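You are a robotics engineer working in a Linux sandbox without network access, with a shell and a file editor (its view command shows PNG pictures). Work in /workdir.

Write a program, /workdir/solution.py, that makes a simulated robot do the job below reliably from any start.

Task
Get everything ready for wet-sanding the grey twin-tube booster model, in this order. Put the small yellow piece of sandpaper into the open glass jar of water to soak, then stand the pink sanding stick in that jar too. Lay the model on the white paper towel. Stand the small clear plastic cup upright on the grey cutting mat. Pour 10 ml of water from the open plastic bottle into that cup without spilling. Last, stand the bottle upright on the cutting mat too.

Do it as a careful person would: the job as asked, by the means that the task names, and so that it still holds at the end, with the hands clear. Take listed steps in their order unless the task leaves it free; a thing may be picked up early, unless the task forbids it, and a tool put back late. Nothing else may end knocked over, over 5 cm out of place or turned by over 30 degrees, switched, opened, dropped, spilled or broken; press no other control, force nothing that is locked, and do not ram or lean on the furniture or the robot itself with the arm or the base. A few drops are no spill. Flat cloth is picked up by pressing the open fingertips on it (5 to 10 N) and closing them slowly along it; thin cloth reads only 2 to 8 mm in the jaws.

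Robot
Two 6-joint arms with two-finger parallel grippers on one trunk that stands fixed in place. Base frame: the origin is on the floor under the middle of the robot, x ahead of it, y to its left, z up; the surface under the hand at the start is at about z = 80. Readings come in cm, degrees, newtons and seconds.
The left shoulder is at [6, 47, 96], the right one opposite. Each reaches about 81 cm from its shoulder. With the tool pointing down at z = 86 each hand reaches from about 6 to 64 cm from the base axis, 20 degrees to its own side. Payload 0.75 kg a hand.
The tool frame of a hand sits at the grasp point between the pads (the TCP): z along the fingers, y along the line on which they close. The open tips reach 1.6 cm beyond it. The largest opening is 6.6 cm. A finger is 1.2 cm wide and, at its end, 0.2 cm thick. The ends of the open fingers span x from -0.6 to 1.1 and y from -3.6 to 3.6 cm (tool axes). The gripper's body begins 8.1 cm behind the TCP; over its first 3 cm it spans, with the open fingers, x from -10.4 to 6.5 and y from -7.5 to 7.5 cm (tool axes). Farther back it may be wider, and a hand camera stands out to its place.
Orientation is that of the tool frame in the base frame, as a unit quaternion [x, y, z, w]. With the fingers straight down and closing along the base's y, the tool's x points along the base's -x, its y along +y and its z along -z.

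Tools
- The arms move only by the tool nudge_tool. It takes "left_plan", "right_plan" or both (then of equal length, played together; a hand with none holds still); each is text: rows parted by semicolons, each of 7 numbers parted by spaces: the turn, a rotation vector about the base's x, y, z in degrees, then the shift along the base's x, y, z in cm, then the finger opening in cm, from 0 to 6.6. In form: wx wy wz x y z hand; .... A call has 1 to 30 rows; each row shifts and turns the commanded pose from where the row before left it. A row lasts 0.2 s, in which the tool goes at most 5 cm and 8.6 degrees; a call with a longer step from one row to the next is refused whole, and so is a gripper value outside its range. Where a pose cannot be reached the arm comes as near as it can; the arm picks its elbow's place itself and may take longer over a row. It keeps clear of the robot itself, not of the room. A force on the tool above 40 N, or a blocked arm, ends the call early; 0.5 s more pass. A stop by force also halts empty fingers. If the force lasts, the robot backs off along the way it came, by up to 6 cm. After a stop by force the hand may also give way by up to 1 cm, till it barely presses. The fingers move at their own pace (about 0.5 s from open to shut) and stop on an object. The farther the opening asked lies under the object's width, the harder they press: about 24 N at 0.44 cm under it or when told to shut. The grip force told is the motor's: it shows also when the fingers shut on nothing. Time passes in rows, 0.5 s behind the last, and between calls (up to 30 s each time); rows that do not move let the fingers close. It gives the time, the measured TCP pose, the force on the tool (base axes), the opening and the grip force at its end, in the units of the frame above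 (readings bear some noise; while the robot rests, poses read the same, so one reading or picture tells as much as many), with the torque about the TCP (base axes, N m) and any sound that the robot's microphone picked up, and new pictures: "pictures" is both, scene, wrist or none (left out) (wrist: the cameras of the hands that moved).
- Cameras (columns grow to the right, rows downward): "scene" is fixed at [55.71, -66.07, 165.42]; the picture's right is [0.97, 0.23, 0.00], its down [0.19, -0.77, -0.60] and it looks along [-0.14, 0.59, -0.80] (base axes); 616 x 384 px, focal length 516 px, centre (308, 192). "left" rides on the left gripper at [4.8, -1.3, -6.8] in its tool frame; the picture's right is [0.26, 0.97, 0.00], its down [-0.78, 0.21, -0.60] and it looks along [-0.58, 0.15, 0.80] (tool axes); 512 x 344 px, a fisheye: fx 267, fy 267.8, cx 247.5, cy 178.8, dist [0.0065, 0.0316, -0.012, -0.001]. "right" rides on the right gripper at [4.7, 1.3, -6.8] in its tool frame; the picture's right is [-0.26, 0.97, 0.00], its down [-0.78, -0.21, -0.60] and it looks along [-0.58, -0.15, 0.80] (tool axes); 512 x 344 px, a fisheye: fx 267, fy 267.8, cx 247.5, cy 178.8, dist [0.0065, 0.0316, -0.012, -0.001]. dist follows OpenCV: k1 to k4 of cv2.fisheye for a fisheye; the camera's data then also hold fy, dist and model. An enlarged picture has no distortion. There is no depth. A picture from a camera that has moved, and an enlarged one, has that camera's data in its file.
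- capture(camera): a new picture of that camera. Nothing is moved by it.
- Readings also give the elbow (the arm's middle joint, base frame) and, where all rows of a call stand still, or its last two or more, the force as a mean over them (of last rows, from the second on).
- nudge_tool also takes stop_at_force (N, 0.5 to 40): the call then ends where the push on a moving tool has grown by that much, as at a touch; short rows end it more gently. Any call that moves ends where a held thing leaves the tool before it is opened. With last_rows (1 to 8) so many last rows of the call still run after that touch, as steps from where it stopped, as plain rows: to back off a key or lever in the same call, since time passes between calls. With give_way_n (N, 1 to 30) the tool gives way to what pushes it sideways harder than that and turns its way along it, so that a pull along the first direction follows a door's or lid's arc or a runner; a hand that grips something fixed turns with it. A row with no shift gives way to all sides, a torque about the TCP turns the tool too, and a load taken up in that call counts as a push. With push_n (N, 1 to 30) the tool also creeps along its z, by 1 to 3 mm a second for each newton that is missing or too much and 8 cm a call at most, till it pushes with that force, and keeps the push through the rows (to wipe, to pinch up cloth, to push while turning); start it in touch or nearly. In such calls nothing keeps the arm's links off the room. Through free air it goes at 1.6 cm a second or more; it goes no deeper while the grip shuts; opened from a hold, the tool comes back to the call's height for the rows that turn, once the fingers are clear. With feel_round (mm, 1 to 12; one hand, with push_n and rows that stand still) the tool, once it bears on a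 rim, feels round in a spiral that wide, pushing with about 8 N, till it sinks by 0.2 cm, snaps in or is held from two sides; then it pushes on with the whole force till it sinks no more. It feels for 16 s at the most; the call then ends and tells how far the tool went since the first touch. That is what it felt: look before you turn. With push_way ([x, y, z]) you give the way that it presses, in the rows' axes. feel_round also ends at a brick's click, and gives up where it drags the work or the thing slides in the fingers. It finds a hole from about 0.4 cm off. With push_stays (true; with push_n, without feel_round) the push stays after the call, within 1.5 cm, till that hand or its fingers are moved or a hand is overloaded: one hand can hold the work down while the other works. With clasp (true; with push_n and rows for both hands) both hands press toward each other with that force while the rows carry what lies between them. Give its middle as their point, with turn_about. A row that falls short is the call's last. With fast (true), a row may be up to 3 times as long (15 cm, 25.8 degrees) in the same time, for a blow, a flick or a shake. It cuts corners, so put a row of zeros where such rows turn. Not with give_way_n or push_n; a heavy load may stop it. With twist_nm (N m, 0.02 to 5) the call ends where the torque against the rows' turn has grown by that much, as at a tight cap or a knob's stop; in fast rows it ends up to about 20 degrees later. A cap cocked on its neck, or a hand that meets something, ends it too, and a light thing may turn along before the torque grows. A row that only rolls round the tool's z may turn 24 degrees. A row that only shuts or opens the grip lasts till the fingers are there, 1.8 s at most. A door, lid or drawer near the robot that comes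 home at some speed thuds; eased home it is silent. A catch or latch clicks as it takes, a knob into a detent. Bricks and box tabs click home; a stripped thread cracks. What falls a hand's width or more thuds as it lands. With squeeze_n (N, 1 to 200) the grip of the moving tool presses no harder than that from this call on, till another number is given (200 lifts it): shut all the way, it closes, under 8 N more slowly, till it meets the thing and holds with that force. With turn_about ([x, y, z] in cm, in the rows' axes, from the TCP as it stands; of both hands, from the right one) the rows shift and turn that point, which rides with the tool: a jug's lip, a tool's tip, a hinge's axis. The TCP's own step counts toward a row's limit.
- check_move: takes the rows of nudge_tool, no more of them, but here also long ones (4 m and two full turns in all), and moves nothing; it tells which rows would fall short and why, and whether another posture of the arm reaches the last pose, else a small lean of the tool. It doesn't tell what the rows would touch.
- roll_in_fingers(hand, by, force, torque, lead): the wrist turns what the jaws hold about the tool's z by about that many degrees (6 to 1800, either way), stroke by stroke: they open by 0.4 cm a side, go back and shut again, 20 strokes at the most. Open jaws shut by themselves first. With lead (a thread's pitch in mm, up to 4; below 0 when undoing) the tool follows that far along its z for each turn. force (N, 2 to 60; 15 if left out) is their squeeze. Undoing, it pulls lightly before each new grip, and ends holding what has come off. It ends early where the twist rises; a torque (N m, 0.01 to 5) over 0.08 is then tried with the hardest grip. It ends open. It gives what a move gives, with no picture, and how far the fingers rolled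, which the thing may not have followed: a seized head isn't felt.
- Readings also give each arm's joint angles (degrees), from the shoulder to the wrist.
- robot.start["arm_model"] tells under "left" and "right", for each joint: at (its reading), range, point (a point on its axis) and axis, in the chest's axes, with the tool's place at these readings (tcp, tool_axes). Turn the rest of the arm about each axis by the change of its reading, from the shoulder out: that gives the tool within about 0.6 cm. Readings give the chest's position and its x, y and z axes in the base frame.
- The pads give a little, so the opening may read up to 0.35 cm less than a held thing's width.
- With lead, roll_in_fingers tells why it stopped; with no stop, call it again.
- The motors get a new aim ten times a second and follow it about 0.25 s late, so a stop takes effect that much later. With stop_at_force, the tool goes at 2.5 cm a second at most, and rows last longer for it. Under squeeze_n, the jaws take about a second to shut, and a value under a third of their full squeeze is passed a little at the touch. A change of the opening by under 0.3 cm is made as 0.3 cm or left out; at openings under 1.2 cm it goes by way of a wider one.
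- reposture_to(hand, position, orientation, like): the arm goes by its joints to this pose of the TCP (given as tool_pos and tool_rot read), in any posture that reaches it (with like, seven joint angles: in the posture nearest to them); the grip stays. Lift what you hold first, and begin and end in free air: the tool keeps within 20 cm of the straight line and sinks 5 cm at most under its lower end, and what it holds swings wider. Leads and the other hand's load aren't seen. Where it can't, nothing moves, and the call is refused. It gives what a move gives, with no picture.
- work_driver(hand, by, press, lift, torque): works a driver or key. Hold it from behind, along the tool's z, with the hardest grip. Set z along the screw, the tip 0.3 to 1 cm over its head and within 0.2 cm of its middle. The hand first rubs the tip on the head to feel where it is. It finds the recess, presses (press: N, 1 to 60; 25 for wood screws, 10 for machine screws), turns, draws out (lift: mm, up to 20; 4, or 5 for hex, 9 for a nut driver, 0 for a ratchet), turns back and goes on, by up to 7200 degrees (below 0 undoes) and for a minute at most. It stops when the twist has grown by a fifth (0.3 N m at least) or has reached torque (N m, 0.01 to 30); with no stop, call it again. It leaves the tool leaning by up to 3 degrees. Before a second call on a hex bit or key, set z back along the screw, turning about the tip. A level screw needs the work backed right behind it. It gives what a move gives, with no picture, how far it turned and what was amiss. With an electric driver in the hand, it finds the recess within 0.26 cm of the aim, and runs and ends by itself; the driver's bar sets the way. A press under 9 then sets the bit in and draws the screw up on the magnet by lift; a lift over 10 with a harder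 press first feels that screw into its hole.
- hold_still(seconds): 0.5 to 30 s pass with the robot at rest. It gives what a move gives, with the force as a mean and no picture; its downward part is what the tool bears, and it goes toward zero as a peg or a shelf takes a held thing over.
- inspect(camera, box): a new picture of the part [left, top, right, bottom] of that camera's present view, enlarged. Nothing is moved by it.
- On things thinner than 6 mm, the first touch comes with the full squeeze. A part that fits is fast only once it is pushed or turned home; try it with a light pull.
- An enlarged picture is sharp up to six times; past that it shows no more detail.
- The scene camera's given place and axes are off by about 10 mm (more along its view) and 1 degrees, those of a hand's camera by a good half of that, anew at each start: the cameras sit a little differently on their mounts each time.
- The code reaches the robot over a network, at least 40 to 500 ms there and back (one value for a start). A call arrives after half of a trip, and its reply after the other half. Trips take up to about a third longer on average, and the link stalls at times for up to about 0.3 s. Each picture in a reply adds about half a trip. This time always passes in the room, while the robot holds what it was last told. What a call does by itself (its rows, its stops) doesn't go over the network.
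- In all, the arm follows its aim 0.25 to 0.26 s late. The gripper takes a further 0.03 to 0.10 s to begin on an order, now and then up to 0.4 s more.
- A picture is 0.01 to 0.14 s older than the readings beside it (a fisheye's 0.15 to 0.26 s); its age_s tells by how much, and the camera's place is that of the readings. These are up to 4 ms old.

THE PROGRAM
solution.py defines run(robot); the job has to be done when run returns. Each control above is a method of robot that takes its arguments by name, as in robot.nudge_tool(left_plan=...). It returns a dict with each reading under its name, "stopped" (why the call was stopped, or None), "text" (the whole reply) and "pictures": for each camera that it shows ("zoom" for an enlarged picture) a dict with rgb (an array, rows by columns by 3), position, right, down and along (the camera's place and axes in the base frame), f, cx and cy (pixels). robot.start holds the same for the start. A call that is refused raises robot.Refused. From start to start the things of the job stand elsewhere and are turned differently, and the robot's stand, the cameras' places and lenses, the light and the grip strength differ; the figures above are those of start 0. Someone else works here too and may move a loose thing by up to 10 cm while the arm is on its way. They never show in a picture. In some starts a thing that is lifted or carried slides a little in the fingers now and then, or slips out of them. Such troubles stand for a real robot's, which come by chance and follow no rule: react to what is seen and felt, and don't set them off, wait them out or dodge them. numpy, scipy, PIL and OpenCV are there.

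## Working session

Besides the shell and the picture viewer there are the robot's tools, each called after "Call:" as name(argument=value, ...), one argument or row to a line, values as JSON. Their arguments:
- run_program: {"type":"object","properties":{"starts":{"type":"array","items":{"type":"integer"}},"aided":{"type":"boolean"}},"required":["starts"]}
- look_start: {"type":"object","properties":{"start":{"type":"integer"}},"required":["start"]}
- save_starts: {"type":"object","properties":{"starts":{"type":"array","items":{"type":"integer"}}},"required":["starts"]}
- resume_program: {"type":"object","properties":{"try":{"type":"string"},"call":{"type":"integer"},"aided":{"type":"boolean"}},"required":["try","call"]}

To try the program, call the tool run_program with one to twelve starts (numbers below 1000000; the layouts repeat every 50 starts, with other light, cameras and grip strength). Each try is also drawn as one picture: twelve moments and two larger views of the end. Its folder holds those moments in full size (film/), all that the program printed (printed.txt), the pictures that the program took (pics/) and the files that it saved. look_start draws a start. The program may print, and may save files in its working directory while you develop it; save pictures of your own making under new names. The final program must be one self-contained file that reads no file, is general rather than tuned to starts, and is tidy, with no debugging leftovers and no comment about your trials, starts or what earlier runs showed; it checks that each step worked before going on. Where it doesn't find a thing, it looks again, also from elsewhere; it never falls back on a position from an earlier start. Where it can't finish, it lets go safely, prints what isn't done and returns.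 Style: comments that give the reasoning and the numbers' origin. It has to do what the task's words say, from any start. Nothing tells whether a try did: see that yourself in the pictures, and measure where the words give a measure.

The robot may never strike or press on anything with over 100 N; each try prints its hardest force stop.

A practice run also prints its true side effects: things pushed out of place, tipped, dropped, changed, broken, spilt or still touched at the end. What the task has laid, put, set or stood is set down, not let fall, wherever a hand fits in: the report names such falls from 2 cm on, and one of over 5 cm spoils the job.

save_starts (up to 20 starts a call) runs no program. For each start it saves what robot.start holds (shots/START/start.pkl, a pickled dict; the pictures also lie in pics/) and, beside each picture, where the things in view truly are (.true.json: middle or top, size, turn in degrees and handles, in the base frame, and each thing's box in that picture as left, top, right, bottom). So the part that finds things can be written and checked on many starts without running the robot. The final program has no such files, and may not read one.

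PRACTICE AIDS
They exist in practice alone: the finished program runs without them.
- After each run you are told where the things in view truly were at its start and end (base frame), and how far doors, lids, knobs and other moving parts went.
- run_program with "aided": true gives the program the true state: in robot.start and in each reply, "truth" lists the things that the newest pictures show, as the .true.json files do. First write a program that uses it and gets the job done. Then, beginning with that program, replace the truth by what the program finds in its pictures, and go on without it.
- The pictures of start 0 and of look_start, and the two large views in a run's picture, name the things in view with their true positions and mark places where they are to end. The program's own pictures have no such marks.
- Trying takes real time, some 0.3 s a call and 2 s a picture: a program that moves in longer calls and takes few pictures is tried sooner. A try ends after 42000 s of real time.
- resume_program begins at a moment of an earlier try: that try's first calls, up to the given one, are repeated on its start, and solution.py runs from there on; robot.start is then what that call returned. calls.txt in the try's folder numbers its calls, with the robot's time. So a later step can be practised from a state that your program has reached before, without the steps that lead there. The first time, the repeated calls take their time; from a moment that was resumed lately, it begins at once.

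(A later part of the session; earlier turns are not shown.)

View /workdir/dev/m.png

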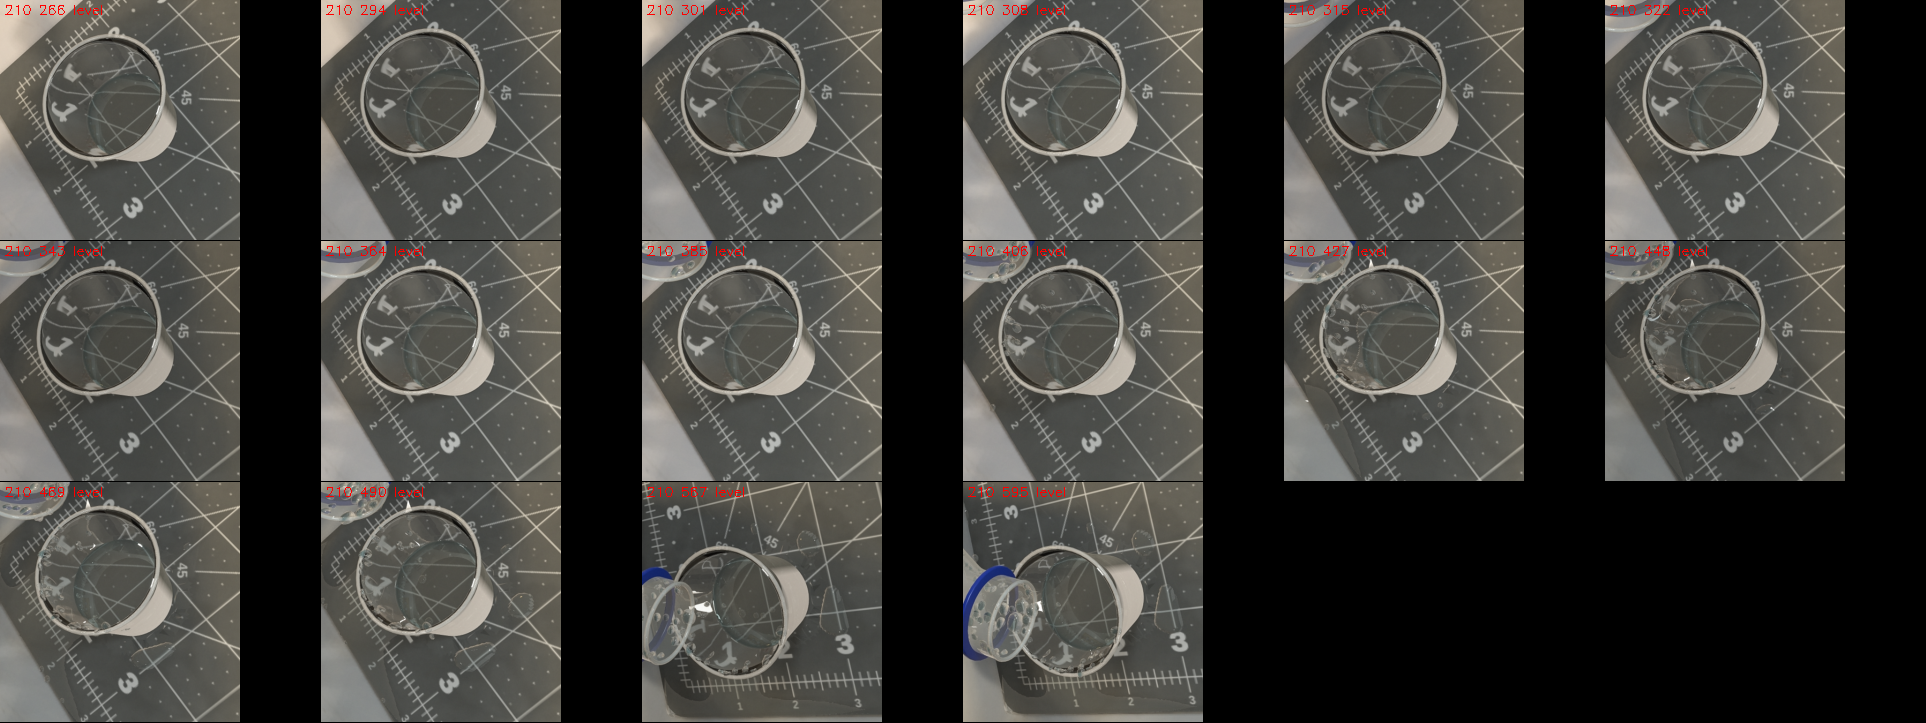

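```bash
cd /workdir; ls; ls dev; wc -l src/*.py; cat src/i_pour.py
```

```text
dev
pics
runs
shots
solution.py
src
start0
__pycache__
a.txt
aid.py
audit.py
b.txt
base.py
build.py
carve.py
core.py
design.py
e1.py
e2.py
e3.py
e4.py
e5.py
e6.py
ed.py
final.py
final_solution.py
fr.py
fr2.pkl
fr2.py
fr3.py
grip.py
harness.py
kin.py
lay2.py
lay3.py
layouts.py
m.png
m1.png
m2.png
mat.py
matfits.pkl
mc.py
mc0
mc1.py
mont.py
nv.py
odd.sh
off.py
old
onsets.pkl
ortho.py
p1.py
p2.py
p3.py
plot.py
prof.py
q1.py
q2.py
q3.py
q4.py
q5.py
q6.py
rec.py
s1.py
s2.py
s3.py
s4.py
sv.py
t1.py
t2.py
t3.py
t3a.txt
t3b.txt
t4.py
t5.py
t6.py
t6.sh
t6_26.txt
t7.py
u1.py
u10.py
u2.py
u3.py
u4.py
u5.py
u6.py
u7.py
u8.py
u9.py
v1.py
v10.py
v2.py
v3.py
v4.py
v5.py
v6.py
v7.py
v8.py
v9.py
views.py
w1.py
w10.py
w11.py
w12.py
w2.py
w3.py
w4.py
w5.py
w6.py
w7.py
w8.py
w9.py
wrapper.py
x1.py
x2.py
x3.py
x4.py
x5.py
x6.py
x7.py
x8.py
x9.py
y1.py
y2.py
y3.py
y4.py
y5.py
z1.py
z2.py
z3.py
z4.py
z5.py
   238 src/a_head.py
   122 src/b_mat.py
   260 src/c_arm.py
   140 src/d_sight.py
   135 src/e_things.py
   247 src/f_bench.py
   238 src/g_plan.py
   219 src/h_look.py
   152 src/i_pour.py
   324 src/j_job.py
  2075 total
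# ---------------------------------------------------------------- pouring

DOSE = 10.0       # ml
SAFE_TILT = 50.0  # even a bottle that is full to its shoulder holds its water up to here
REST_BELOW = 3.5  # between dips the bottle rests this many degrees short of pouring


class Pour:
    """Doses water from the held bottle in short dips, while the other hand's camera reads the level in the cup.

    A reading comes over a second late, which at up to 10 ml a second is too late to stop a running stream by.
    """

    def __init__(self, lookout, planner):
        self.lookout, self.planner, self.bench, self.things = lookout, planner, lookout.bench, lookout.things
        self.arm = self.watcher = self.toward = self.twist = None
        self.tilt, self.peak = 0.0, SAFE_TILT  # of the bottle at rest, and in the next dip
        self.before, self.poured = None, 0.0   # ml in the cup at first, and added since
        self.blind = []                        # bearings from which the water did not show

    @property
    def lacking(self):
        """The millilitres still to be poured. Less than a small dip brings counts as none."""
        return DOSE - self.poured if DOSE - self.poured > 0.7 else 0.0

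    @property
    def cup(self):
        return self.things[CUP.name]

    def postures(self, tilts):
        return self.arm.solve(pouring(self.cup, self.toward, self.twist, tilts) @ self.arm.hold)

    def tilt_to(self, tilt, pace):
        path = self.postures(np.linspace(self.tilt, tilt, int(abs(tilt - self.tilt) / 2) + 2))
        if np.isnan(path).any():
            raise Blocked("the bottle cannot be tilted as planned")
        self.tilt = tilt
        self.arm.follow(path, pace)

    def take_places(self, arm):
        """The bottle goes beside the cup, and the camera where it sees into the cup past the bottle's neck."""
        def cost(bearing):
            return (np.maximum(np.abs(wrap(bearing - self.toward)) - 95, 0) / 20
                    + sum(1.5 * (np.abs(wrap(bearing - blind)) < 25) for blind in self.blind))

        self.arm, self.watcher = arm, self.bench.other(arm)
        (self.toward, self.twist), worth = self.planner.pour_goal(arm, arm.hold, arm.q)
        if worth < IMPOSSIBLE:
            raise Blocked("there is no way to tilt the bottle over the cup")
        self.bench.travel(arm, self.postures(0.0), lowest=0, upright=True, pace=0.7)
        shoulder = pouring(self.cup, self.toward, self.twist, np.array([70, 85])).place(circle(2.2, 12, 6))
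        wanted = np.vstack([self.cup.pose.place(np.vstack([circle(0, 2, 6), circle(2.6, 3.8, 12)])), *shoulder])
        # From over 45 degrees off the vertical the cup's front wall begins to hide the water's far edge.
        posture = self.bench.viewpoint(self.watcher, wanted, 25, cost, self.postures(np.arange(0, 97, 12)))
        if posture is None:
            raise Blocked("the free hand's camera cannot see into the cup")
        self.watcher.opening = WIDE_OPEN
        self.bench.travel(self.watcher, posture)

    def cup_view(self):
        views = self.bench.close_ups(self.cup.middle, 4.5, [self.watcher])
        if not views:
            raise Trouble("the cup is out of the camera's view")
        return views[0]

    def measure(self, view):
        """Read how much is poured by now, and return how much of it is new.

        While neither cup nor camera moves, their errors drop out of the differences. For that, what the bottle
        hides in pouring is left out of all readings alike.
        """
        tilted = [BOTTLE.at(pouring(self.cup, self.toward, self.twist, tilt)) for tilt in (80, 88)]
        level, content, clear = cup_content(view.without(tilted), self.cup)
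        note("level", views=[view], thing=self.cup, level=level, content=content, clear=clear, tilt=self.tilt)
        before = content if self.before is None else self.before
        gain = content - before - self.poured
        if clear < 0.5 or gain < -2.5:
            self.blind.append(azimuth(view.pose.p - self.cup.pose.p))
            raise Trouble("the water's edge in the cup does not show clearly")
        self.things[CUP.name] = replace(self.cup, outline=cup_outline(level))
        self.before, self.poured = before, content - before
        return gain

    def true_tilt(self):
        return np.degrees(np.arccos(self.arm.load.pose.R[2, 2]))

    def aim_lip(self, tilt):
        """Tilt the bottle, and trim it till its blue ring shows that the lip is where it should be."""
        for attempt in range(TRIES):
            if attempt or not 0 <= tilt - self.tilt < 2:  # a small step is left to the dip
                self.tilt_to(tilt, 0.5)
            bottle = self.arm.load
            views = self.bench.close_ups(bottle.pose.p + 13 * bottle.pose.R[:, 2], 7, [self.watcher])

            def place(x, y):
                return flat_pose(x, y, 0) @ bottle.pose

            shift, sure = fit_outline(views, BOTTLE.outline, place, combinations(*[np.arange(-4, 4.1, 0.4)] * 2).T,
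                                      (1, 1), (0.3, 0.15))
            if sure > 0.35:
                self.arm.held = bottle.at(self.arm.pose.inverse() @ bottle.pose.shifted([*shift, 0]))
            planned = pouring(self.cup, self.toward, self.twist, self.tilt)
            miss = norm((self.arm.load.pose.place(RING[None]) - planned.place(RING[None]))[0, :2])
            note("ring", views=views, thing=bottle, moved=(self.arm.load, sure), best=shift, miss=miss, tilt=self.true_tilt())
            if miss < 0.6:
                return
        raise Trouble("the bottle's lip does not stay over the cup")

    def dip(self, tilt):
        """Dip the bottle to a tilt for 0.4 s, by the hand's roll alone, which has the least friction of all joints.

        Then a second passes: while the water in the cup is rippled, it reads a millilitre low.
        """
        arm = self.arm
        roll = (tilt - self.true_tilt()) / (arm.pose.R[:, 2] @ np.cross(UP, heading(self.toward)))
        aim = arm.aim.copy()
        aim[5] = arm.read_q[5] + roll + arm.leads(arm.q)[int(roll > 0), 5] - arm.extra_lead[int(roll > 0), 5]
        arm.send(arm.aim + np.outer([0.5, 1, 1, 0.5] + [0] * 6, aim - arm.aim))

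    def run(self):
        held, view = self.arm.held, self.cup_view()
        self.things[CUP.name] = self.lookout.refine(self.cup, [view], (0.25, 0.12, 0.07))[0]
        self.measure(view)
        come = 0.0
        self.peak = max(self.peak - 6, SAFE_TILT)  # taken up anew, the bottle may sit a few degrees differently
        try:
            while self.lacking:
                if self.peak > 100:
                    raise Trouble("no more water comes from the bottle")
                # A dip brings more from a deeper rest, so that stays as it is once water has come.
                self.aim_lip(self.peak - REST_BELOW if come < 1 else self.tilt)
                self.dip(self.peak)
                gain = self.measure(self.cup_view())
                if DOSE - self.poured < 2:  # the readings that decide the dose are taken again on calmer water
                    self.watcher.read(self.bench.robot.hold_still(seconds=3))
                    gain += self.measure(self.cup_view())
                come += gain
                note("dip", peak=self.peak, gain=gain, poured=self.poured)
                if come < 1:
                    # The fill is unknown, so feel for it, in strides that lower the lip by 0.13 cm against the
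                    # middle of the water's surface. The first dip that pours then brings 4 ml at the most.
                    self.peak += np.interp(self.peak, (60, 75, 87), (2.2, 1.3, 1.0)) * np.clip(self.lacking / 8, 0.3, 1)
                else:
                    # Each 12 ml that have left put off the flow by a degree; a degree more adds 3 ml to a dip.
                    wanted = np.clip(self.lacking / 2, 0.5, 1.8)
                    self.peak += gain / 12 + np.clip((wanted - gain) / 3, -0.6, 0.35)
        finally:
            self.tilt_to(0, 0.8)
            self.arm.held = held
        print(f"poured {self.poured:.1f} ml")
```

```bash
cd /workdir; cat dev/wrapper.py; cat dev/harness.py; ls runs | tail -30
```

```text
import sys; sys.path.insert(0,'/workdir/dev')
import core, harness
def run(robot):
    core.run(harness.spy(robot))
"""dev only: runs core.run with notes, truth logging and saved states"""
import core, pickle, time, glob, os, traceback, numpy as np, cv2
from core import *
np.set_printoptions(precision=2,suppress=True,linewidth=200)
LIMIT=16000
class Spy:
    def __init__(s,robot,n=0):
        s._r=robot; s.start=robot.start; s.Refused=robot.Refused; s.n=n; s.T={}; s.pics={}; s.f=open('notes.pkl','wb'); s.t=0; s.log=open('log.txt','w'); s.seen(robot.start); s.t0=time.time()
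    def seen(s,r):
        for t in (r.get('truth') or []):
            if 'centre' in t: s.T[t['name']]=t
        s.t=r.get('time',s.t)
        for k,p in (r.get('pictures') or {}).items(): s.pics[key(p['rgb'])]='%03d_%s'%(s.n,k)
    def __getattr__(s,name):
        fn=getattr(s._r,name)
        def call(**kw):
            if time.time()-s.t0>LIMIT: print('OUT OF REAL TIME',file=s.log,flush=True); raise KeyboardInterrupt
            s.n+=1; t=time.time(); r=fn(**kw); s.seen(r)
            side=[k[:-5] for k in kw if k.endswith('_plan')]; x=''
            if side: k=side[0]; x='%s rows %d pos %s F %s w %.2f'%(k,kw[k+'_plan'].count(';')+1,r[k+'_tool_pos'],r[k+'_force'],r[k+'_gripper_width'])
            extra=[l for l in r.get('text','').split('\n') if 'sound' in l or 'heard' in l]
            print(s.n,'%.1f real %.0f +%.1f'%(s.t,time.time()-s.t0,time.time()-t),name,kw.get('camera',''),x,r.get('stopped') or '',extra or '',file=s.log,flush=True)
            return r
        return call
    def note(s,tag,**kw):
        if 'views' in kw: kw['views']=[replace(v,rgb=s.pics.get(key(v.rgb),v.rgb)) for v in kw['views']]
        pickle.dump(dict(kw,tag=tag,call=s.n,t=s.t,truth=dict(s.T)),s.f); s.f.flush()
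        print('    #',tag,' '.join(f'{k}={short(v)}' for k,v in kw.items() if k not in('views','spots')),file=s.log,flush=True)
def key(rgb): return np.asarray(rgb[::37,::41]).astype(np.uint8).tobytes()
def short(v):
    if isinstance(v,Thing): return str(v.pose.p)+('%.0f'%azimuth(v.pose.R[:,0]) if v.turning else '')
    if isinstance(v,Pose): return str(v.p)
    if isinstance(v,tuple): return '/'.join(short(x) for x in v)
    if isinstance(v,(float,np.floating)): return '%.2f'%v
    return str(v)
def owners(job): return [job.bench,*job.bench.arms]
def save(job,robot):
    for o in owners(job): o.robot=None
    pickle.dump(job,open('state_%03d.pkl'%robot.n,'wb'))
    for o in owners(job): o.robot=robot
def restore(path,robot):
    job=pickle.load(open(path,'rb'))
    for o in owners(job): o.robot=robot
    for n,t in job.things.items():
        for k in KINDS:
            if k.name==n and k.size==t.size: job.things[n]=k.at(t.pose)
    return job
KINDS=(PAPER,FOLDED_PAPER,STICK,TOWEL,MODEL,JAR,CUP,BOTTLE)
def spy(robot,n=0):
    robot=Spy(robot,n); core.note=robot.note
    def p(*a): print(*a); print('  >>',*a,file=robot.log,flush=True)
    core.print=p
    if not hasattr(Job,'_attempt'): Job._attempt=Job.attempt
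    def attempt(job,kind,*a):
        save(job,robot); robot.note('step',name=kind.name,mat=job.bench.mat.p); Job._attempt(job,kind,*a)
    Job.attempt=attempt
    return robot
def dry():
    """everything but the water: tilts only to 45 degrees"""
    def run(self,amount):
        held=self.arm.held
        view,seen,sure=self.cup_view(); self.things[CUP.name]=seen; c=cup_content(view,seen); core.note('level',content=c[0],clear=c[1])
        self.aim_lip(45); self.tilt_to(0,.8); self.arm.held=held; self.poured=amount
    Pour.run=run
def only(count):
    """stop after the first steps"""
    def work(self,left):
        for step in self.steps()[:count]: self.attempt(*step)
        core.note('end')
    Job.work=work
def splash(dose=14):
    """experiment: starts near the known onset and takes a wide picture after each dip"""
    core.DOSE=dose
    known=pickle.load(open('/workdir/dev/onsets.pkl','rb'))
    work=Job.work
    def begin(job,left):
        b,j=job.things['bottle'].pose.p[:2],job.things['jar'].pose.p[:2]
        k=min(known.values(),key=lambda v:norm(b-v[1])+norm(j-v[2])); job.pour.peak=k[0]-2.0+6
        work(job,left)
    Job.work=begin
    measure=Pour.measure
    def m(s,view):
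        try: return measure(s,view)
        finally:
            v=s.bench.close_ups(s.cup.pose.p,13,[s.watcher]); core.note('wide',views=v,thing=s.cup,bottle=s.arm.load,toward=s.toward,tool=s.arm.pose)
    Pour.measure=m
    dip=Pour.dip
    def d(s,tilt):
        if not hasattr(s,'first'):
            s.first=1; v=s.bench.close_ups(s.cup.pose.p,13,[s.watcher]); core.note('wide',views=v,thing=s.cup,bottle=s.arm.load,toward=s.toward,tool=s.arm.pose)
        dip(s,tilt)
    Pour.dip=d
def meddle(robot,table):
    """tests of the recovery: spoils the program's own belief about one thing, or makes it think the stick was held up"""
    import off
    T={t['name']:t for t in robot.start['truth'] if 'centre' in t}
    def gap(s):
        S=off.truth(s); return sum(norm(np.array(S[n]['centre'])-T[n]['centre']) for n in ('rinse jar','water cup','water bottle','fine sanding stick') if n in S and n in T)
    lay=min(range(35),key=gap); todo=list(table.get(lay,[])); core.print('layout',lay,'meddling',todo); rng=np.random.default_rng(lay)
    def spoil(job,name):
        t=job.things[name]
        for _ in range(500):
            p=t.pose.p+heading(rng.uniform(0,360))*rng.uniform(6,10); n=t.at(Pose(at_height(p,job.lookout.floor(*p[:2])),t.pose.R@spin(2,rng.uniform(-20,20))))
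            if n.points[:,0].min()>21 and norm((p-job.bench.right.shoulder)[:2])<max(64,norm((t.pose.p-job.bench.right.shoulder)[:2])+1) and all(o.distance(n.points).min()>3 for k,o in job.things.items() if k!=name):
                job.things[name]=n; core.print('TEST: belief about',name,'shifted by',(p-t.pose.p).round(1)); return
    take=Job.take
    def take2(job,kind,*a):
        if kind.name in todo: todo.remove(kind.name); spoil(job,kind.name)
        return take(job,kind,*a)
    Job.take=take2
    carry=Job.carry
    def carry2(job,arm,goal,before,target=None):
        if target and target.name in todo: todo.remove(target.name); spoil(job,target.name)
        return carry(job,arm,goal,before,target)
    Job.carry=carry2
    gauge=Lookout.gauge
    def gauge2(s,arm):
        gauge(s,arm)
        if 'holdup' in todo and arm.held.name==STICK.name and s.things[JAR.name].distance(arm.load.points).min()<-1:
            todo.remove('holdup'); h=arm.held; arm.held=h.at(h.pose.shifted(h.pose.R[:,0]*np.sign(arm.load.pose.R[2,0])*3)); core.print('TEST: hold spoilt')
    Lookout.gauge=gauge2
    fill=Job.fill_cup
    def fill2(job,arm):
        if 'pour' in todo:
            todo.remove('pour'); t=job.things[CUP.name]; job.things[CUP.name]=t.at(t.pose.shifted([1.5,-5,0])); core.print('TEST: belief about the cup shifted')
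        return fill(job,arm)
    Job.fill_cup=fill2
044_start117
044_start119
044_start127
044_start129
044_start132
044_start133
045_start151
045_start155
045_start156
045_start159
045_start161
045_start163
045_start164
045_start172
045_start174
045_start179
045_start180
045_start181
046_start102
046_start163
046_start179
046_start208
046_start210
046_start212
046_start214
046_start222
046_start226
046_start228
046_start231
046_start234
```

```bash
cd /workdir; grep -E "# (dip|level|ring)|>>" runs/046_start210/log.txt | sed -e 's/thing=\[[^]]*\]//' | cut -c1-140 | head -150; cat dev/y4.py
```

```text
  >> layout 10 meddling ['sanding stick', 'pour']
  >> calibrated on 5 + 6 pictures, to 0.32 px
  >> done: sandpaper into the jar
  >> TEST: belief about sanding stick shifted by [-3.5 -8.7  0. ]
  >> the sanding stick is 9.5 cm from where it was taken to be
  >> done: sanding stick into the jar
  >> done: model onto the towel
  >> done: cup onto the mat
  >> TEST: belief about the cup shifted
  >> the cup is 5.2 cm from where it was taken to be
    # level  level=1.32 content=10.17 clear=0.88 tilt=0.00
    # ring  moved=[60.41 15.93 84.61]/0.82 best=[ 0.09 -0.09] miss=0.32 tilt=46.04
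    # level  level=1.37 content=10.57 clear=0.87 tilt=46.50
    # dip peak=50.00 gain=0.40 poured=0.40
    # ring  moved=[60.86 16.47 84.99]/0.81 best=[-0.   -0.09] miss=0.09 tilt=48.39
    # level  level=1.37 content=10.61 clear=0.87 tilt=48.70
    # dip peak=52.20 gain=0.04 poured=0.44
    # ring  moved=[60.99 17.02 84.95]/0.81 best=[-0.    0.09] miss=0.12 tilt=50.83
    # level  level=1.41 content=10.98 clear=0.86 tilt=50.90
    # dip peak=54.40 gain=0.37 poured=0.81
    # ring  moved=[61.2  17.26 84.88]/0.80 best=[-0. -0.] miss=0.05 tilt=52.98
    # level  level=1.38 content=10.68 clear=0.87 tilt=53.10
    # dip peak=56.60 gain=-0.30 poured=0.51
    # ring  moved=[61.35 17.41 85.09]/0.79 best=[-0.   -0.09] miss=0.11 tilt=55.06
    # level  level=1.39 content=10.77 clear=0.87 tilt=55.30
    # dip peak=58.80 gain=0.09 poured=0.60
    # ring  moved=[61.41 17.88 84.96]/0.80 best=[-0.    0.09] miss=0.05 tilt=57.50
    # level  level=1.40 content=10.84 clear=0.87 tilt=57.50
    # dip peak=61.00 gain=0.07 poured=0.67
    # ring  moved=[61.37 18.17 84.91]/0.78 best=[-0.09  0.09] miss=0.15 tilt=59.56
    # level  level=1.41 content=10.96 clear=0.87 tilt=59.64
    # dip peak=63.14 gain=0.12 poured=0.79
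    # ring  moved=[61.7  18.2  85.14]/0.80 best=[ 0.09 -0.  ] miss=0.06 tilt=61.43
    # level  level=1.41 content=10.97 clear=0.86 tilt=61.65
    # dip peak=65.15 gain=0.01 poured=0.80
    # ring  moved=[61.8  18.09 85.12]/0.79 best=[-0.   -0.09] miss=0.23 tilt=62.09
    # level  level=1.41 content=10.99 clear=0.86 tilt=61.65
    # dip peak=67.04 gain=0.02 poured=0.82
    # ring  moved=[61.72 18.66 84.83]/0.79 best=[-0. -0.] miss=0.02 tilt=65.21
    # level  level=1.41 content=10.98 clear=0.86 tilt=65.32
    # dip peak=68.82 gain=-0.01 poured=0.81
    # ring  moved=[61.73 18.58 84.85]/0.80 best=[-0. -0.] miss=0.11 tilt=65.37
    # level  level=1.42 content=11.07 clear=0.86 tilt=65.32
    # dip peak=70.49 gain=0.09 poured=0.90
    # ring  moved=[61.83 19.01 84.89]/0.80 best=[-0. -0.] miss=0.07 tilt=68.35
    # level  level=1.41 content=11.01 clear=0.86 tilt=68.56
    # dip peak=72.06 gain=-0.06 poured=0.84
    # ring  moved=[61.81 18.93 84.87]/0.80 best=[-0. -0.] miss=0.06 tilt=68.84
    # level  level=1.40 content=10.91 clear=0.86 tilt=68.56
    # dip peak=73.54 gain=-0.10 poured=0.74
    # ring  moved=[61.76 19.22 84.8 ]/0.80 best=[-0.    0.09] miss=0.10 tilt=71.52
    # level  level=1.40 content=10.92 clear=0.86 tilt=71.43
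    # dip peak=74.93 gain=0.01 poured=0.75
    # ring  moved=[61.93 19.03 84.84]/0.79 best=[-0.   -0.09] miss=0.15 tilt=71.82
    # level  level=1.43 content=11.16 clear=0.86 tilt=71.43
    # dip peak=76.23 gain=0.24 poured=0.99
    # ring  moved=[61.89 19.41 84.83]/0.77 best=[-0.09  0.09] miss=0.11 tilt=73.91
    # level  level=1.43 content=11.15 clear=0.86 tilt=74.00
    # dip peak=77.50 gain=-0.01 poured=0.98
    # ring  moved=[61.93 19.28 84.84]/0.77 best=[ 0.09 -0.09] miss=0.06 tilt=74.13
    # level  level=1.44 content=11.28 clear=0.86 tilt=74.00
    # dip peak=78.74 gain=0.13 poured=1.10
    # ring  moved=[61.97 19.14 84.84]/0.77 best=[-0. -0.] miss=0.18 tilt=74.23
    # level  level=1.44 content=11.28 clear=0.86 tilt=74.00
    # dip peak=79.10 gain=0.01 poured=1.11
    # ring  moved=[61.95 19.11 84.8 ]/0.77 best=[-0. -0.] miss=0.19 tilt=73.93
    # level  level=1.44 content=11.24 clear=0.86 tilt=74.00
    # dip peak=79.45 gain=-0.04 poured=1.07
    # ring  moved=[61.91 19.28 84.79]/0.76 best=[-0.09  0.09] miss=0.06 tilt=74.02
    # level  level=1.44 content=11.23 clear=0.86 tilt=74.00
    # dip peak=79.79 gain=-0.01 poured=1.06
    # ring  moved=[61.98 19.21 84.77]/0.77 best=[ 0.09 -0.09] miss=0.13 tilt=74.16
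    # level  level=1.44 content=11.21 clear=0.86 tilt=74.00
    # dip peak=80.14 gain=-0.02 poured=1.04
    # ring  moved=[62.02 19.16 84.78]/0.77 best=[-0. -0.] miss=0.17 tilt=74.35
    # level  level=1.44 content=11.21 clear=0.86 tilt=74.00
    # dip peak=80.49 gain=-0.01 poured=1.04
    # ring  moved=[61.98 19.24 84.78]/0.76 best=[-0.09  0.09] miss=0.09 tilt=74.33
    # level  level=1.44 content=11.28 clear=0.86 tilt=74.00
    # dip peak=80.84 gain=0.07 poured=1.11
    # ring  moved=[62.   19.15 84.66]/0.77 best=[ 0.09 -0.09] miss=0.17 tilt=74.24
    # level  level=1.44 content=11.28 clear=0.85 tilt=74.00
    # dip peak=81.20 gain=-0.00 poured=1.11
    # ring  moved=[62.02 19.15 84.64]/0.76 best=[-0. -0.] miss=0.17 tilt=74.17
    # level  level=1.44 content=11.20 clear=0.85 tilt=74.00
    # dip peak=81.55 gain=-0.08 poured=1.03
    # ring  moved=[62.04 19.1  84.61]/0.77 best=[-0. -0.] miss=0.21 tilt=74.03
    # level  level=1.43 content=11.19 clear=0.85 tilt=74.00
    # dip peak=81.89 gain=-0.01 poured=1.01
    # ring  moved=[61.94 19.2  84.57]/0.76 best=[-0.09  0.09] miss=0.12 tilt=74.08
    # level  level=1.44 content=11.25 clear=0.85 tilt=74.00
    # dip peak=82.24 gain=0.07 poured=1.08
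    # ring  moved=[61.93 19.27 84.55]/0.76 best=[-0. -0.] miss=0.10 tilt=74.39
    # level  level=1.44 content=11.21 clear=0.86 tilt=74.00
    # dip peak=82.60 gain=-0.04 poured=1.04
    # ring  moved=[62.02 19.21 84.52]/0.77 best=[ 0.09 -0.  ] miss=0.10 tilt=74.24
    # level  level=1.44 content=11.25 clear=0.86 tilt=74.00
    # dip peak=82.94 gain=0.04 poured=1.08
    # ring  moved=[62.   19.18 84.49]/0.76 best=[-0.   -0.09] miss=0.15 tilt=74.23
    # level  level=1.44 content=11.23 clear=0.86 tilt=74.00
    # dip peak=83.30 gain=-0.02 poured=1.06
    # ring  moved=[62.02 19.18 84.49]/0.76 best=[-0. -0.] miss=0.14 tilt=74.48
    # level  level=1.44 content=11.26 clear=0.85 tilt=74.00
    # dip peak=83.64 gain=0.03 poured=1.09
    # ring  moved=[62.02 19.22 84.46]/0.76 best=[-0. -0.] miss=0.14 tilt=74.22
    # level  level=1.44 content=11.27 clear=0.86 tilt=74.00
    # dip peak=84.00 gain=0.01 poured=1.10
    # ring  moved=[61.92 19.23 84.33]/0.76 best=[-0.    0.09] miss=0.15 tilt=74.33
    # level  level=1.44 content=11.23 clear=0.86 tilt=74.00
    # dip peak=84.35 gain=-0.05 poured=1.06
    # ring  moved=[61.97 19.21 84.33]/0.76 best=[-0. -0.] miss=0.14 tilt=74.32
    # level  level=1.44 content=11.25 clear=0.86 tilt=74.00
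    # dip peak=84.69 gain=0.02 poured=1.08
    # ring  moved=[61.91 19.25 84.32]/0.76 best=[-0.   -0.09] miss=0.09 tilt=74.21
    # level  level=1.44 content=11.21 clear=0.86 tilt=74.00
    # dip peak=85.05 gain=-0.04 poured=1.04
    # ring  moved=[61.93 19.24 84.35]/0.76 best=[-0. -0.] miss=0.14 tilt=74.56
    # level  level=1.44 content=11.22 clear=0.86 tilt=74.00
    # dip peak=85.39 gain=0.01 poured=1.05
    # ring  moved=[61.93 19.21 84.34]/0.75 best=[-0. -0.] miss=0.13 tilt=74.24
    # level  level=1.45 content=11.32 clear=0.86 tilt=74.00
    # dip peak=85.74 gain=0.10 poured=1.15
    # ring  moved=[61.92 19.24 84.3 ]/0.76 best=[-0.    0.09] miss=0.12 tilt=74.36
    # level  level=1.45 content=11.29 clear=0.86 tilt=74.00
    # dip peak=86.10 gain=-0.03 poured=1.12
    # ring  moved=[62.03 19.13 84.39]/0.74 best=[-0.   -0.09] miss=0.19 tilt=74.26
    # level  level=1.45 content=11.31 clear=0.86 tilt=74.00
    # dip peak=86.45 gain=0.02 poured=1.14
    # ring  moved=[61.99 19.13 84.33]/0.74 best=[-0. -0.] miss=0.19 tilt=74.32
    # level  level=1.45 content=11.33 clear=0.86 tilt=74.00
    # dip peak=86.80 gain=0.02 poured=1.16
    # ring  moved=[62.02 19.27 84.36]/0.75 best=[-0.    0.09] miss=0.10 tilt=74.14
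    # level  level=1.45 content=11.31 clear=0.86 tilt=74.00
    # dip peak=87.15 gain=-0.02 poured=1.14
    # ring  moved=[61.98 19.21 84.3 ]/0.73 best=[-0.   -0.09] miss=0.15 tilt=74.09
    # level  level=1.45 content=11.30 clear=0.86 tilt=74.00
    # dip peak=87.50 gain=-0.01 poured=1.13
    # ring  moved=[61.92 19.27 84.19]/0.72 best=[-0.    0.09] miss=0.05 tilt=74.02
    # level  level=1.46 content=11.46 clear=0.85 tilt=74.00
    # dip peak=87.85 gain=0.15 poured=1.29
    # ring  moved=[61.89 19.3  84.16]/0.73 best=[-0. -0.] miss=0.07 tilt=74.21
    # level  level=1.48 content=11.57 clear=0.85 tilt=74.00
    # dip peak=88.21 gain=0.11 poured=1.40
    # ring  moved=[61.87 19.27 84.13]/0.73 best=[-0. -0.] miss=0.09 tilt=74.02
    # level  level=1.51 content=11.84 clear=0.85 tilt=74.00
    # dip peak=88.57 gain=0.27 poured=1.67
    # ring  moved=[61.94 19.28 84.2 ]/0.74 best=[-0. -0.] miss=0.08 tilt=74.38
    # level  level=1.51 content=11.91 clear=0.86 tilt=74.00
    # dip peak=88.94 gain=0.07 poured=1.74
    # ring  moved=[61.96 19.31 84.22]/0.74 best=[-0. -0.] miss=0.04 tilt=74.35
from nv import *
for run in sys.argv[1].split(','):
    ns=read(run); o=[]; lv=[n for n in ns if n['tag']=='level']
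    if not lv: continue
    v=lv[0]['views'][0]; c=lv[0]['thing']; s=c.pose.p+1.5*UP-v.pose.p
    for n in ns:
        if n['tag']=='dip': o.append('%.1f:%.1f'%(n['peak'],n['gain']))
    print(run,'cup',c.pose.p[:2],'slant %.0f d %.0f clear %.2f-%.2f before %.1f'%(np.degrees(np.arccos(-unit(s)[2])),norm(s),min(n['clear'] for n in lv),max(n['clear'] for n in lv),lv[0]['content']),'n',len(o),'|',' '.join(o[-10:]), 't=%.0f'%ns[-1]['t'])
```

```bash
cd /workdir; cat src/e_things.py; cat src/d_sight.py
```

```text
# ---------------------------------------------------------------- the things

@dataclass
class Thing:
    """A box, or a round thing with that profile (heights, radii). Its frame is at the middle of its foot."""
    name: str
    size: tuple
    profile: tuple = None
    outline: list = None
    sure: float = 0.45  # the evidence for its outline from which on it counts as seen
    pose: Pose = None

    def at(self, pose):
        return replace(self, pose=pose)

    @property
    def height(self):
        return self.size[2]

    @property
    def middle(self):
        return self.pose.p + self.pose.R[:, 2] * self.height / 2

    def sight(self, view):
        """The direction in which a camera sees its outline."""
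        return unit(self.pose.place(self.outline[0].points).mean(0) - view.pose.p)

    @property
    def turning(self):
        """The turn that moves its outline by about a centimetre; 0 if it is round."""
        return 0 if self.profile else np.degrees(2.4 / self.size[0])

    def distance(self, points):
        half = np.array(self.size) / 2
        local = np.abs((points - self.middle) @ self.pose.R)
        beyond = (np.stack([norm(local[..., :2]), local[..., 2]], -1) - half[1:]) if self.profile else local - half
        return norm(np.maximum(beyond, 0)) + np.minimum(beyond.max(-1), 0)

    @property
    def points(self):
        """Points all over it, in the frame that its pose is given in."""
        length, width, height = self.size
        if self.profile:
            heights = np.linspace(0, height, int(height / 2) + 2)
            local = np.vstack([np.zeros(3)] + [circle(np.interp(z, *self.profile), z, 10) for z in heights])
        else:
            local = box_points([(-length / 2, length / 2), (-width / 2, width / 2), (0, height)])
        return self.pose.place(local)

    def strayed(self, other):
        """How far its farthest point lies from where the other sighting has it."""
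        return norm(self.points - other.points).max()


# All sizes were measured on the things themselves. The colour changes that count as clear are about a third
# of those that they show against the bench.
JAR_FLOOR = 0.45    # thickness
JAR_WATER = 3.9
TUBE_RADIUS = 1.5
TUBE_OFFSET = 2.22  # from the model's middle line to either tube's axis
TUBE_HEIGHT = 1.6   # of the axes; one end rests on its wider skirt
RING = np.array([0, 0, 15.2])  # middle of the blue ring that the cap left on the bottle's neck
LIP = np.array([1.3, 0, 16.3])  # where water leaves a bottle that is tilted toward its x
LABEL_TOP = 9.8
CUP_INSIDE = ((0, 3.8), (1.44, 2.15))  # heights and inner radii


def cup_outline(level):
    """Of the water in the cup the far edge shows best. The wall shows as a dark line, inside the rim at the sides
    and under it in front. Against the mat the rim itself is a light line.
    """
    front = np.arange(-120, 121, 10)
    return water_outline(np.interp(level, *CUP_INSIDE), level, angles=range(80, 281, 10)) + [
        ring_edge(2.12, np.interp(np.abs(front), (25, 80), (3.15, 3.77)), -LIGHT / 0.12, "line", (1.6, 0.5), 0.2,
                  angles=front),
        ring_edge(2.32, 3.8, LIGHT / 0.12, "line", (0, 2.2), 0.12)]


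PAPER = Thing("sandpaper", (4.8, 3.3, 0.5), None, box_outline(4.8, 3.3, 0.15, YELLOW / 0.35), 0.55)
FOLDED_PAPER = Thing(PAPER.name, (4.8, 2.4, 1.0), None, box_outline(4.8, 1.9, 0.4, YELLOW / 0.35), 0.4)
STICK = Thing("sanding stick", (14.0, 1.9, 0.8), None, box_outline(14.0, 1.75, 0.4, PINK / 0.1, thickness=0.8), 0.5)
# The towel is always a tenth lighter than the bench and a hundredth greener; most other edges are far stronger.
TOWEL = Thing("paper towel", (28.0, 15.5, 0.3), None, box_outline(28.0, 15.5, 0.1, LIGHT / 0.09, "faint")
              + box_outline(28.0, 15.5, 0.1, -PINK / 0.02, "faint"), 0.45)
# Seen somewhat from the side, as it always is, a tube looks a little wider than it is. The gap is in shadow.
# On the towel the tubes hardly differ in lightness from their own shadow, but they are bluer.
MODEL = Thing("model", (22.2, 7.5, 3.3), None, [
    side_edges(9.5, TUBE_OFFSET + 1.04 * TUBE_RADIUS, TUBE_HEIGHT, 10, LIGHT / 0.12, "any", (0.4, 1)),
    side_edges(9.5, TUBE_OFFSET + 1.04 * TUBE_RADIUS, TUBE_HEIGHT, 10, -YELLOW / 0.02, weight=(1, 0.3)),
    side_edges(9.5, TUBE_OFFSET - 1.04 * TUBE_RADIUS, TUBE_HEIGHT, 10, -LIGHT / 0.25, weight=(0.7, 1.5)),
    side_edges(9.5, TUBE_OFFSET - 1.04 * TUBE_RADIUS, TUBE_HEIGHT, 10, YELLOW / 0.02, weight=(0.7, 0.3)),
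    end_edges(TUBE_OFFSET, 11.1, TUBE_HEIGHT + 1.4, 2, LIGHT / 0.2, "any", (0.3, 0.6)),
    end_edges(TUBE_OFFSET, 11.1, TUBE_HEIGHT + 1.4, 2, -YELLOW / 0.02, weight=(0.4, 0.1))], 0.48)
JAR = Thing("jar", (6.0, 6.0, 7.4), ((0, 6.1, 6.6, 7.4), (3.0, 3.0, 2.75, 2.75)),
            water_outline(2.8, JAR_WATER) + [ring_edge(2.62, 7.35, TINT / 0.015, "line", 0.6, 0.3)], 0.5)
CUP = Thing("cup", (4.6, 4.6, 3.8), ((0, 3.8), (1.6, 2.3)), cup_outline(1.27), 0.45)  # it has some water in it already
BOTTLE = Thing("bottle", (6.2, 6.2, 16.3), ((0, 10.5, 14.5, 16.3), (3.1, 3.1, 1.4, 1.4)),
               [ring_edge(1.5, RING[2], -YELLOW / 0.25, "line", width=0.4)], 0.5)
ARM_BASE = Thing("arm base", (20.0, 20.0, 20.0), ((0, 20), (10, 10)))
STAND = Thing("robot's stand", (60.0, 120.0, 3.4), pose=flat_pose(-10.7, 0, TABLE))  # it is higher than the bench


def paper_in_water(view, jar):
    """The points in the jar at which a picture from above shows sandpaper, and whether it has sunk.

    Dry it is about 1.0 yellower than the bench, under the blue-green water only 0.45. Its gritty side is 0.9
    darker than the bench, the water 0.3.
    """
    grid = jar.pose.p + 1.5 * UP + plane_grid(2.6, 2.6, 0.2)
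    yellow, light = channel(view, YELLOW, 1.5), channel(view, LIGHT, 1.5)
    yellow = view.sample(yellow - np.median(yellow), grid)
    dark = view.sample(np.percentile(light, 80) - light, grid) * (view.sample(view.grey, grid) > FINGER_GREY)
    paper = ((yellow > 0.27) | (dark > 0.75)) & (jar.distance(grid) < -0.4)
    return grid[paper], (paper & (yellow > 0.68)).sum() < 0.3 * paper.sum()


def cup_content(view, cup):
    """The cup's level and its millilitres, from the far half of the water's edge, and how clear that is (0 to 1).

    What is blanked out of the picture is passed over, as long as a third of that edge is left.
    """
    levels = np.arange(0.6, 3.5, 0.02)
    outward = heading(azimuth(cup.pose.p - view.pose.p) + np.arange(-70, 71, 4))
    edge = cup.pose.p + np.interp(levels, *CUP_INSIDE)[:, None, None] * outward + levels[:, None, None] * UP
    tint = channel(without_blue(view), TINT / 0.03, 0.05 * view.focal[0] / norm(cup.middle - view.pose.p))
    steps = view.sample(tint, edge - 0.09 * outward) - view.sample(tint, edge + 0.09 * outward)
    shown = np.isfinite(steps) & view.inside(view.pixel(edge), 12)
    score = np.where(shown, soften(steps), 0).sum(1) / np.maximum(shown.sum(1), len(outward) / 3)
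    # The score's top is flat and grainy, so its middle is taken.
    weight = np.maximum(score - 0.7 * score.max(), 1e-9) * (np.abs(levels - levels[score.argmax()]) < 0.35)
    level = weight @ levels / weight.sum()
    bottom, top = np.interp([0, level], *CUP_INSIDE)
    return level, np.pi * level * (bottom ** 2 + bottom * top + top ** 2) / 3, score.max()


# ---------------------------------------------------------------- outlines in pictures

# Mixes of log red, green and blue. Their change across an edge depends neither on the light's colour nor
# on its strength.
LIGHT = np.array([1, 1, 1]) / 3
TINT = np.array([-1, 0.5, 0.5])  # water is blue-green, most of all at its edge
YELLOW = np.array([1, 0, -1])
PINK = np.array([1, -2, 1])


def channel(view, colour, sigma):
    return blur(np.log(view.rgb + 8) @ colour.astype(np.float32), max(sigma, 0.6))


def soften(change):
    return change / np.sqrt(1 + change * change)


def without_blue(view):
    """The picture with all that is deep blue blanked out, as the bottle's ring and cap would pass for water."""
    blue = channel(view, -YELLOW, 0)
    return replace(view, rgb=np.where((blue > np.nanmedian(blue) + 0.6)[..., None], np.nan, view.rgb))


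@dataclass
class Edge:
    """Points on an outline, their outward normals, and the colour change that counts as clear there.

    A "step" has more of the colour inside than outside, a "faint" one just that much more, a "line" of some
    width more than on both sides, and "any" is a step of either sign. Two weights are for the light bench and
    for the dark mat behind it. With a thickness, the face toward the camera is meant. An edge of a round thing
    is given as it looks from the thing's x.
    """
    points: np.ndarray
    normals: np.ndarray
    colour: np.ndarray
    style: str = "step"
    weight: tuple = 1.0
    width: float = 0.0
    thickness: float = 0.0
    round: bool = False

    def agreement(self, view, poses, gap):
        """From -1 to 1 for each pose: how well the picture shows this edge, sampled that far (cm) to either side."""
        local = view.pose.inverse() @ poses
        if self.round:
            local = local @ flat_pose(0, 0, 0, azimuth(local.inverse().p))
        sight = local[len(poses.p) // 2].inverse().p - self.points
        points = self.points + np.outer(np.sign(sight[:, 2]), UP) * self.thickness / 2
        across, along = self.normals, np.cross(self.normals, UP)
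        if self.style in ("line", "any"):  # these look the same from the side as from above
            across = unit(np.cross(along, sight))
        across, along = (gap + self.width / 2) * across, 2 * gap * along
        more = {"line": [0 * across], "any": [along - across, along + across]}
        stencil = [-across, across] + more.get(self.style, [])
        image = channel(view, self.colour, 0.6 * gap * view.focal[0] / np.median(norm(local.place(points[:1]))))
        answers = []
        for some in np.array_split(np.arange(len(poses.p)), 1 + len(poses.p) // 4000):
            pixels = np.clip(view.project(local[some].place(np.vstack(points + np.array(stencil)))), -9, 9999)
            values = cv2.remap(image, pixels.astype(np.float32), None, cv2.INTER_LINEAR, borderValue=np.nan)
            answers.append(np.nan_to_num(self.answer(*np.split(values, len(stencil), 1))).mean(1))
        return np.concatenate(answers)

    def answer(self, inner, outer, *more):
        step = inner - outer
        if self.style == "faint":
            return step * np.exp((1 - step * step) / 2)
        if self.style == "line":
            return (soften(more[0] - inner) + soften(more[0] - outer)) / 2
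        if self.style == "any":  # a true edge changes across and not along; texture does both
            return soften(np.abs(step + more[0] - more[1]) / 2 - np.abs(inner + outer - more[0] - more[1]) / 2)
        return soften(step)


def ring_edge(radius, z, *args, angles=range(0, 360, 12), **options):
    outward = heading(np.array(angles))
    return Edge(radius * outward + np.multiply.outer(z, UP), outward, *args, round=True, **options)


def side_edges(x, y, z, count, *args, **options):
    """The two edges at y and -y, each reaching from -x to x."""
    along, side = combinations(np.linspace(-x, x, count), (-1, 1))
    return Edge(np.c_[along, side * y, np.full(len(side), z)], np.outer(side, Y), *args, **options)


def end_edges(*args, **options):
    edge = side_edges(*args, **options)
    return replace(edge, points=edge.points[:, [1, 0, 2]], normals=edge.normals[:, [1, 0, 2]])


def box_outline(length, width, z, *args, **options):
    return [side_edges(0.45 * length, width / 2, z, 10, *args, **options),
            end_edges(0.3 * width, length / 2, z, 4, *args, weight=0.6, **options)]


def water_outline(radius, z, **options):
    return [ring_edge(radius, z, TINT / 0.03, **options), ring_edge(radius, z, -LIGHT / 0.08, weight=0.6, **options)]


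def evidence(views, outline, poses, gap):
    """How well the views show the outline at each pose. One view gives about 0 by chance and 1 at best.

    They add up as squares, so one clear view counts for more than several vague ones. Of the views from one
    place only the best counts.
    """
    scores, middles = {}, poses.place(outline[0].points.mean(0)[None])[:, 0]
    weights = np.array([np.broadcast_to(edge.weight, 2) for edge in outline])
    for view in views:
        best = scores.setdefault(tuple(view.pose.p.round(1)), np.zeros(len(middles)))
        shown = view.inside(view.pixel(middles), -40)
        if shown.any():
            parts = [edge.agreement(view, poses[shown], gap) for edge in outline]
            best[shown] = np.maximum(best[shown], ((weights / weights.sum(0)).T @ parts).max(0))
    return np.sqrt(sum((score ** 2 for score in scores.values()), np.zeros(len(middles))))


def fit_outline(views, outline, place, tried, steps, gaps, peaks=1):
    """The numbers for which place(*numbers) fits the outline best, and the evidence there.

    From the best few of the tried numbers it climbs on ever finer grids. The steps are the changes of each
    number that move the outline by about a centimetre.
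    """
    tried, steps, found = np.atleast_2d(np.array(tried, float)), np.array(steps, float), []
    pattern = combinations(*[(-2, -1, 0, 1, 2) if step else (0,) for step in steps]).T
    worth = evidence(views, outline, place(*tried.T), gaps[0])
    for _ in range(peaks):
        best = tried[worth.argmax()]
        worth[(np.abs(tried - best) <= 2 * steps).all(1)] = -1
        for gap in gaps:
            for _ in range(3):
                near = best + pattern * steps * 0.6 * gap
                scores = evidence(views, outline, place(*near.T), gap)
                k = (scores - 1e-4 * norm(pattern)).argmax()
                best = near[k]
                if np.abs(pattern[k]).max() < 2:
                    break
        found.append((best, scores[k]))
    return max(found, key=lambda item: item[1])
```

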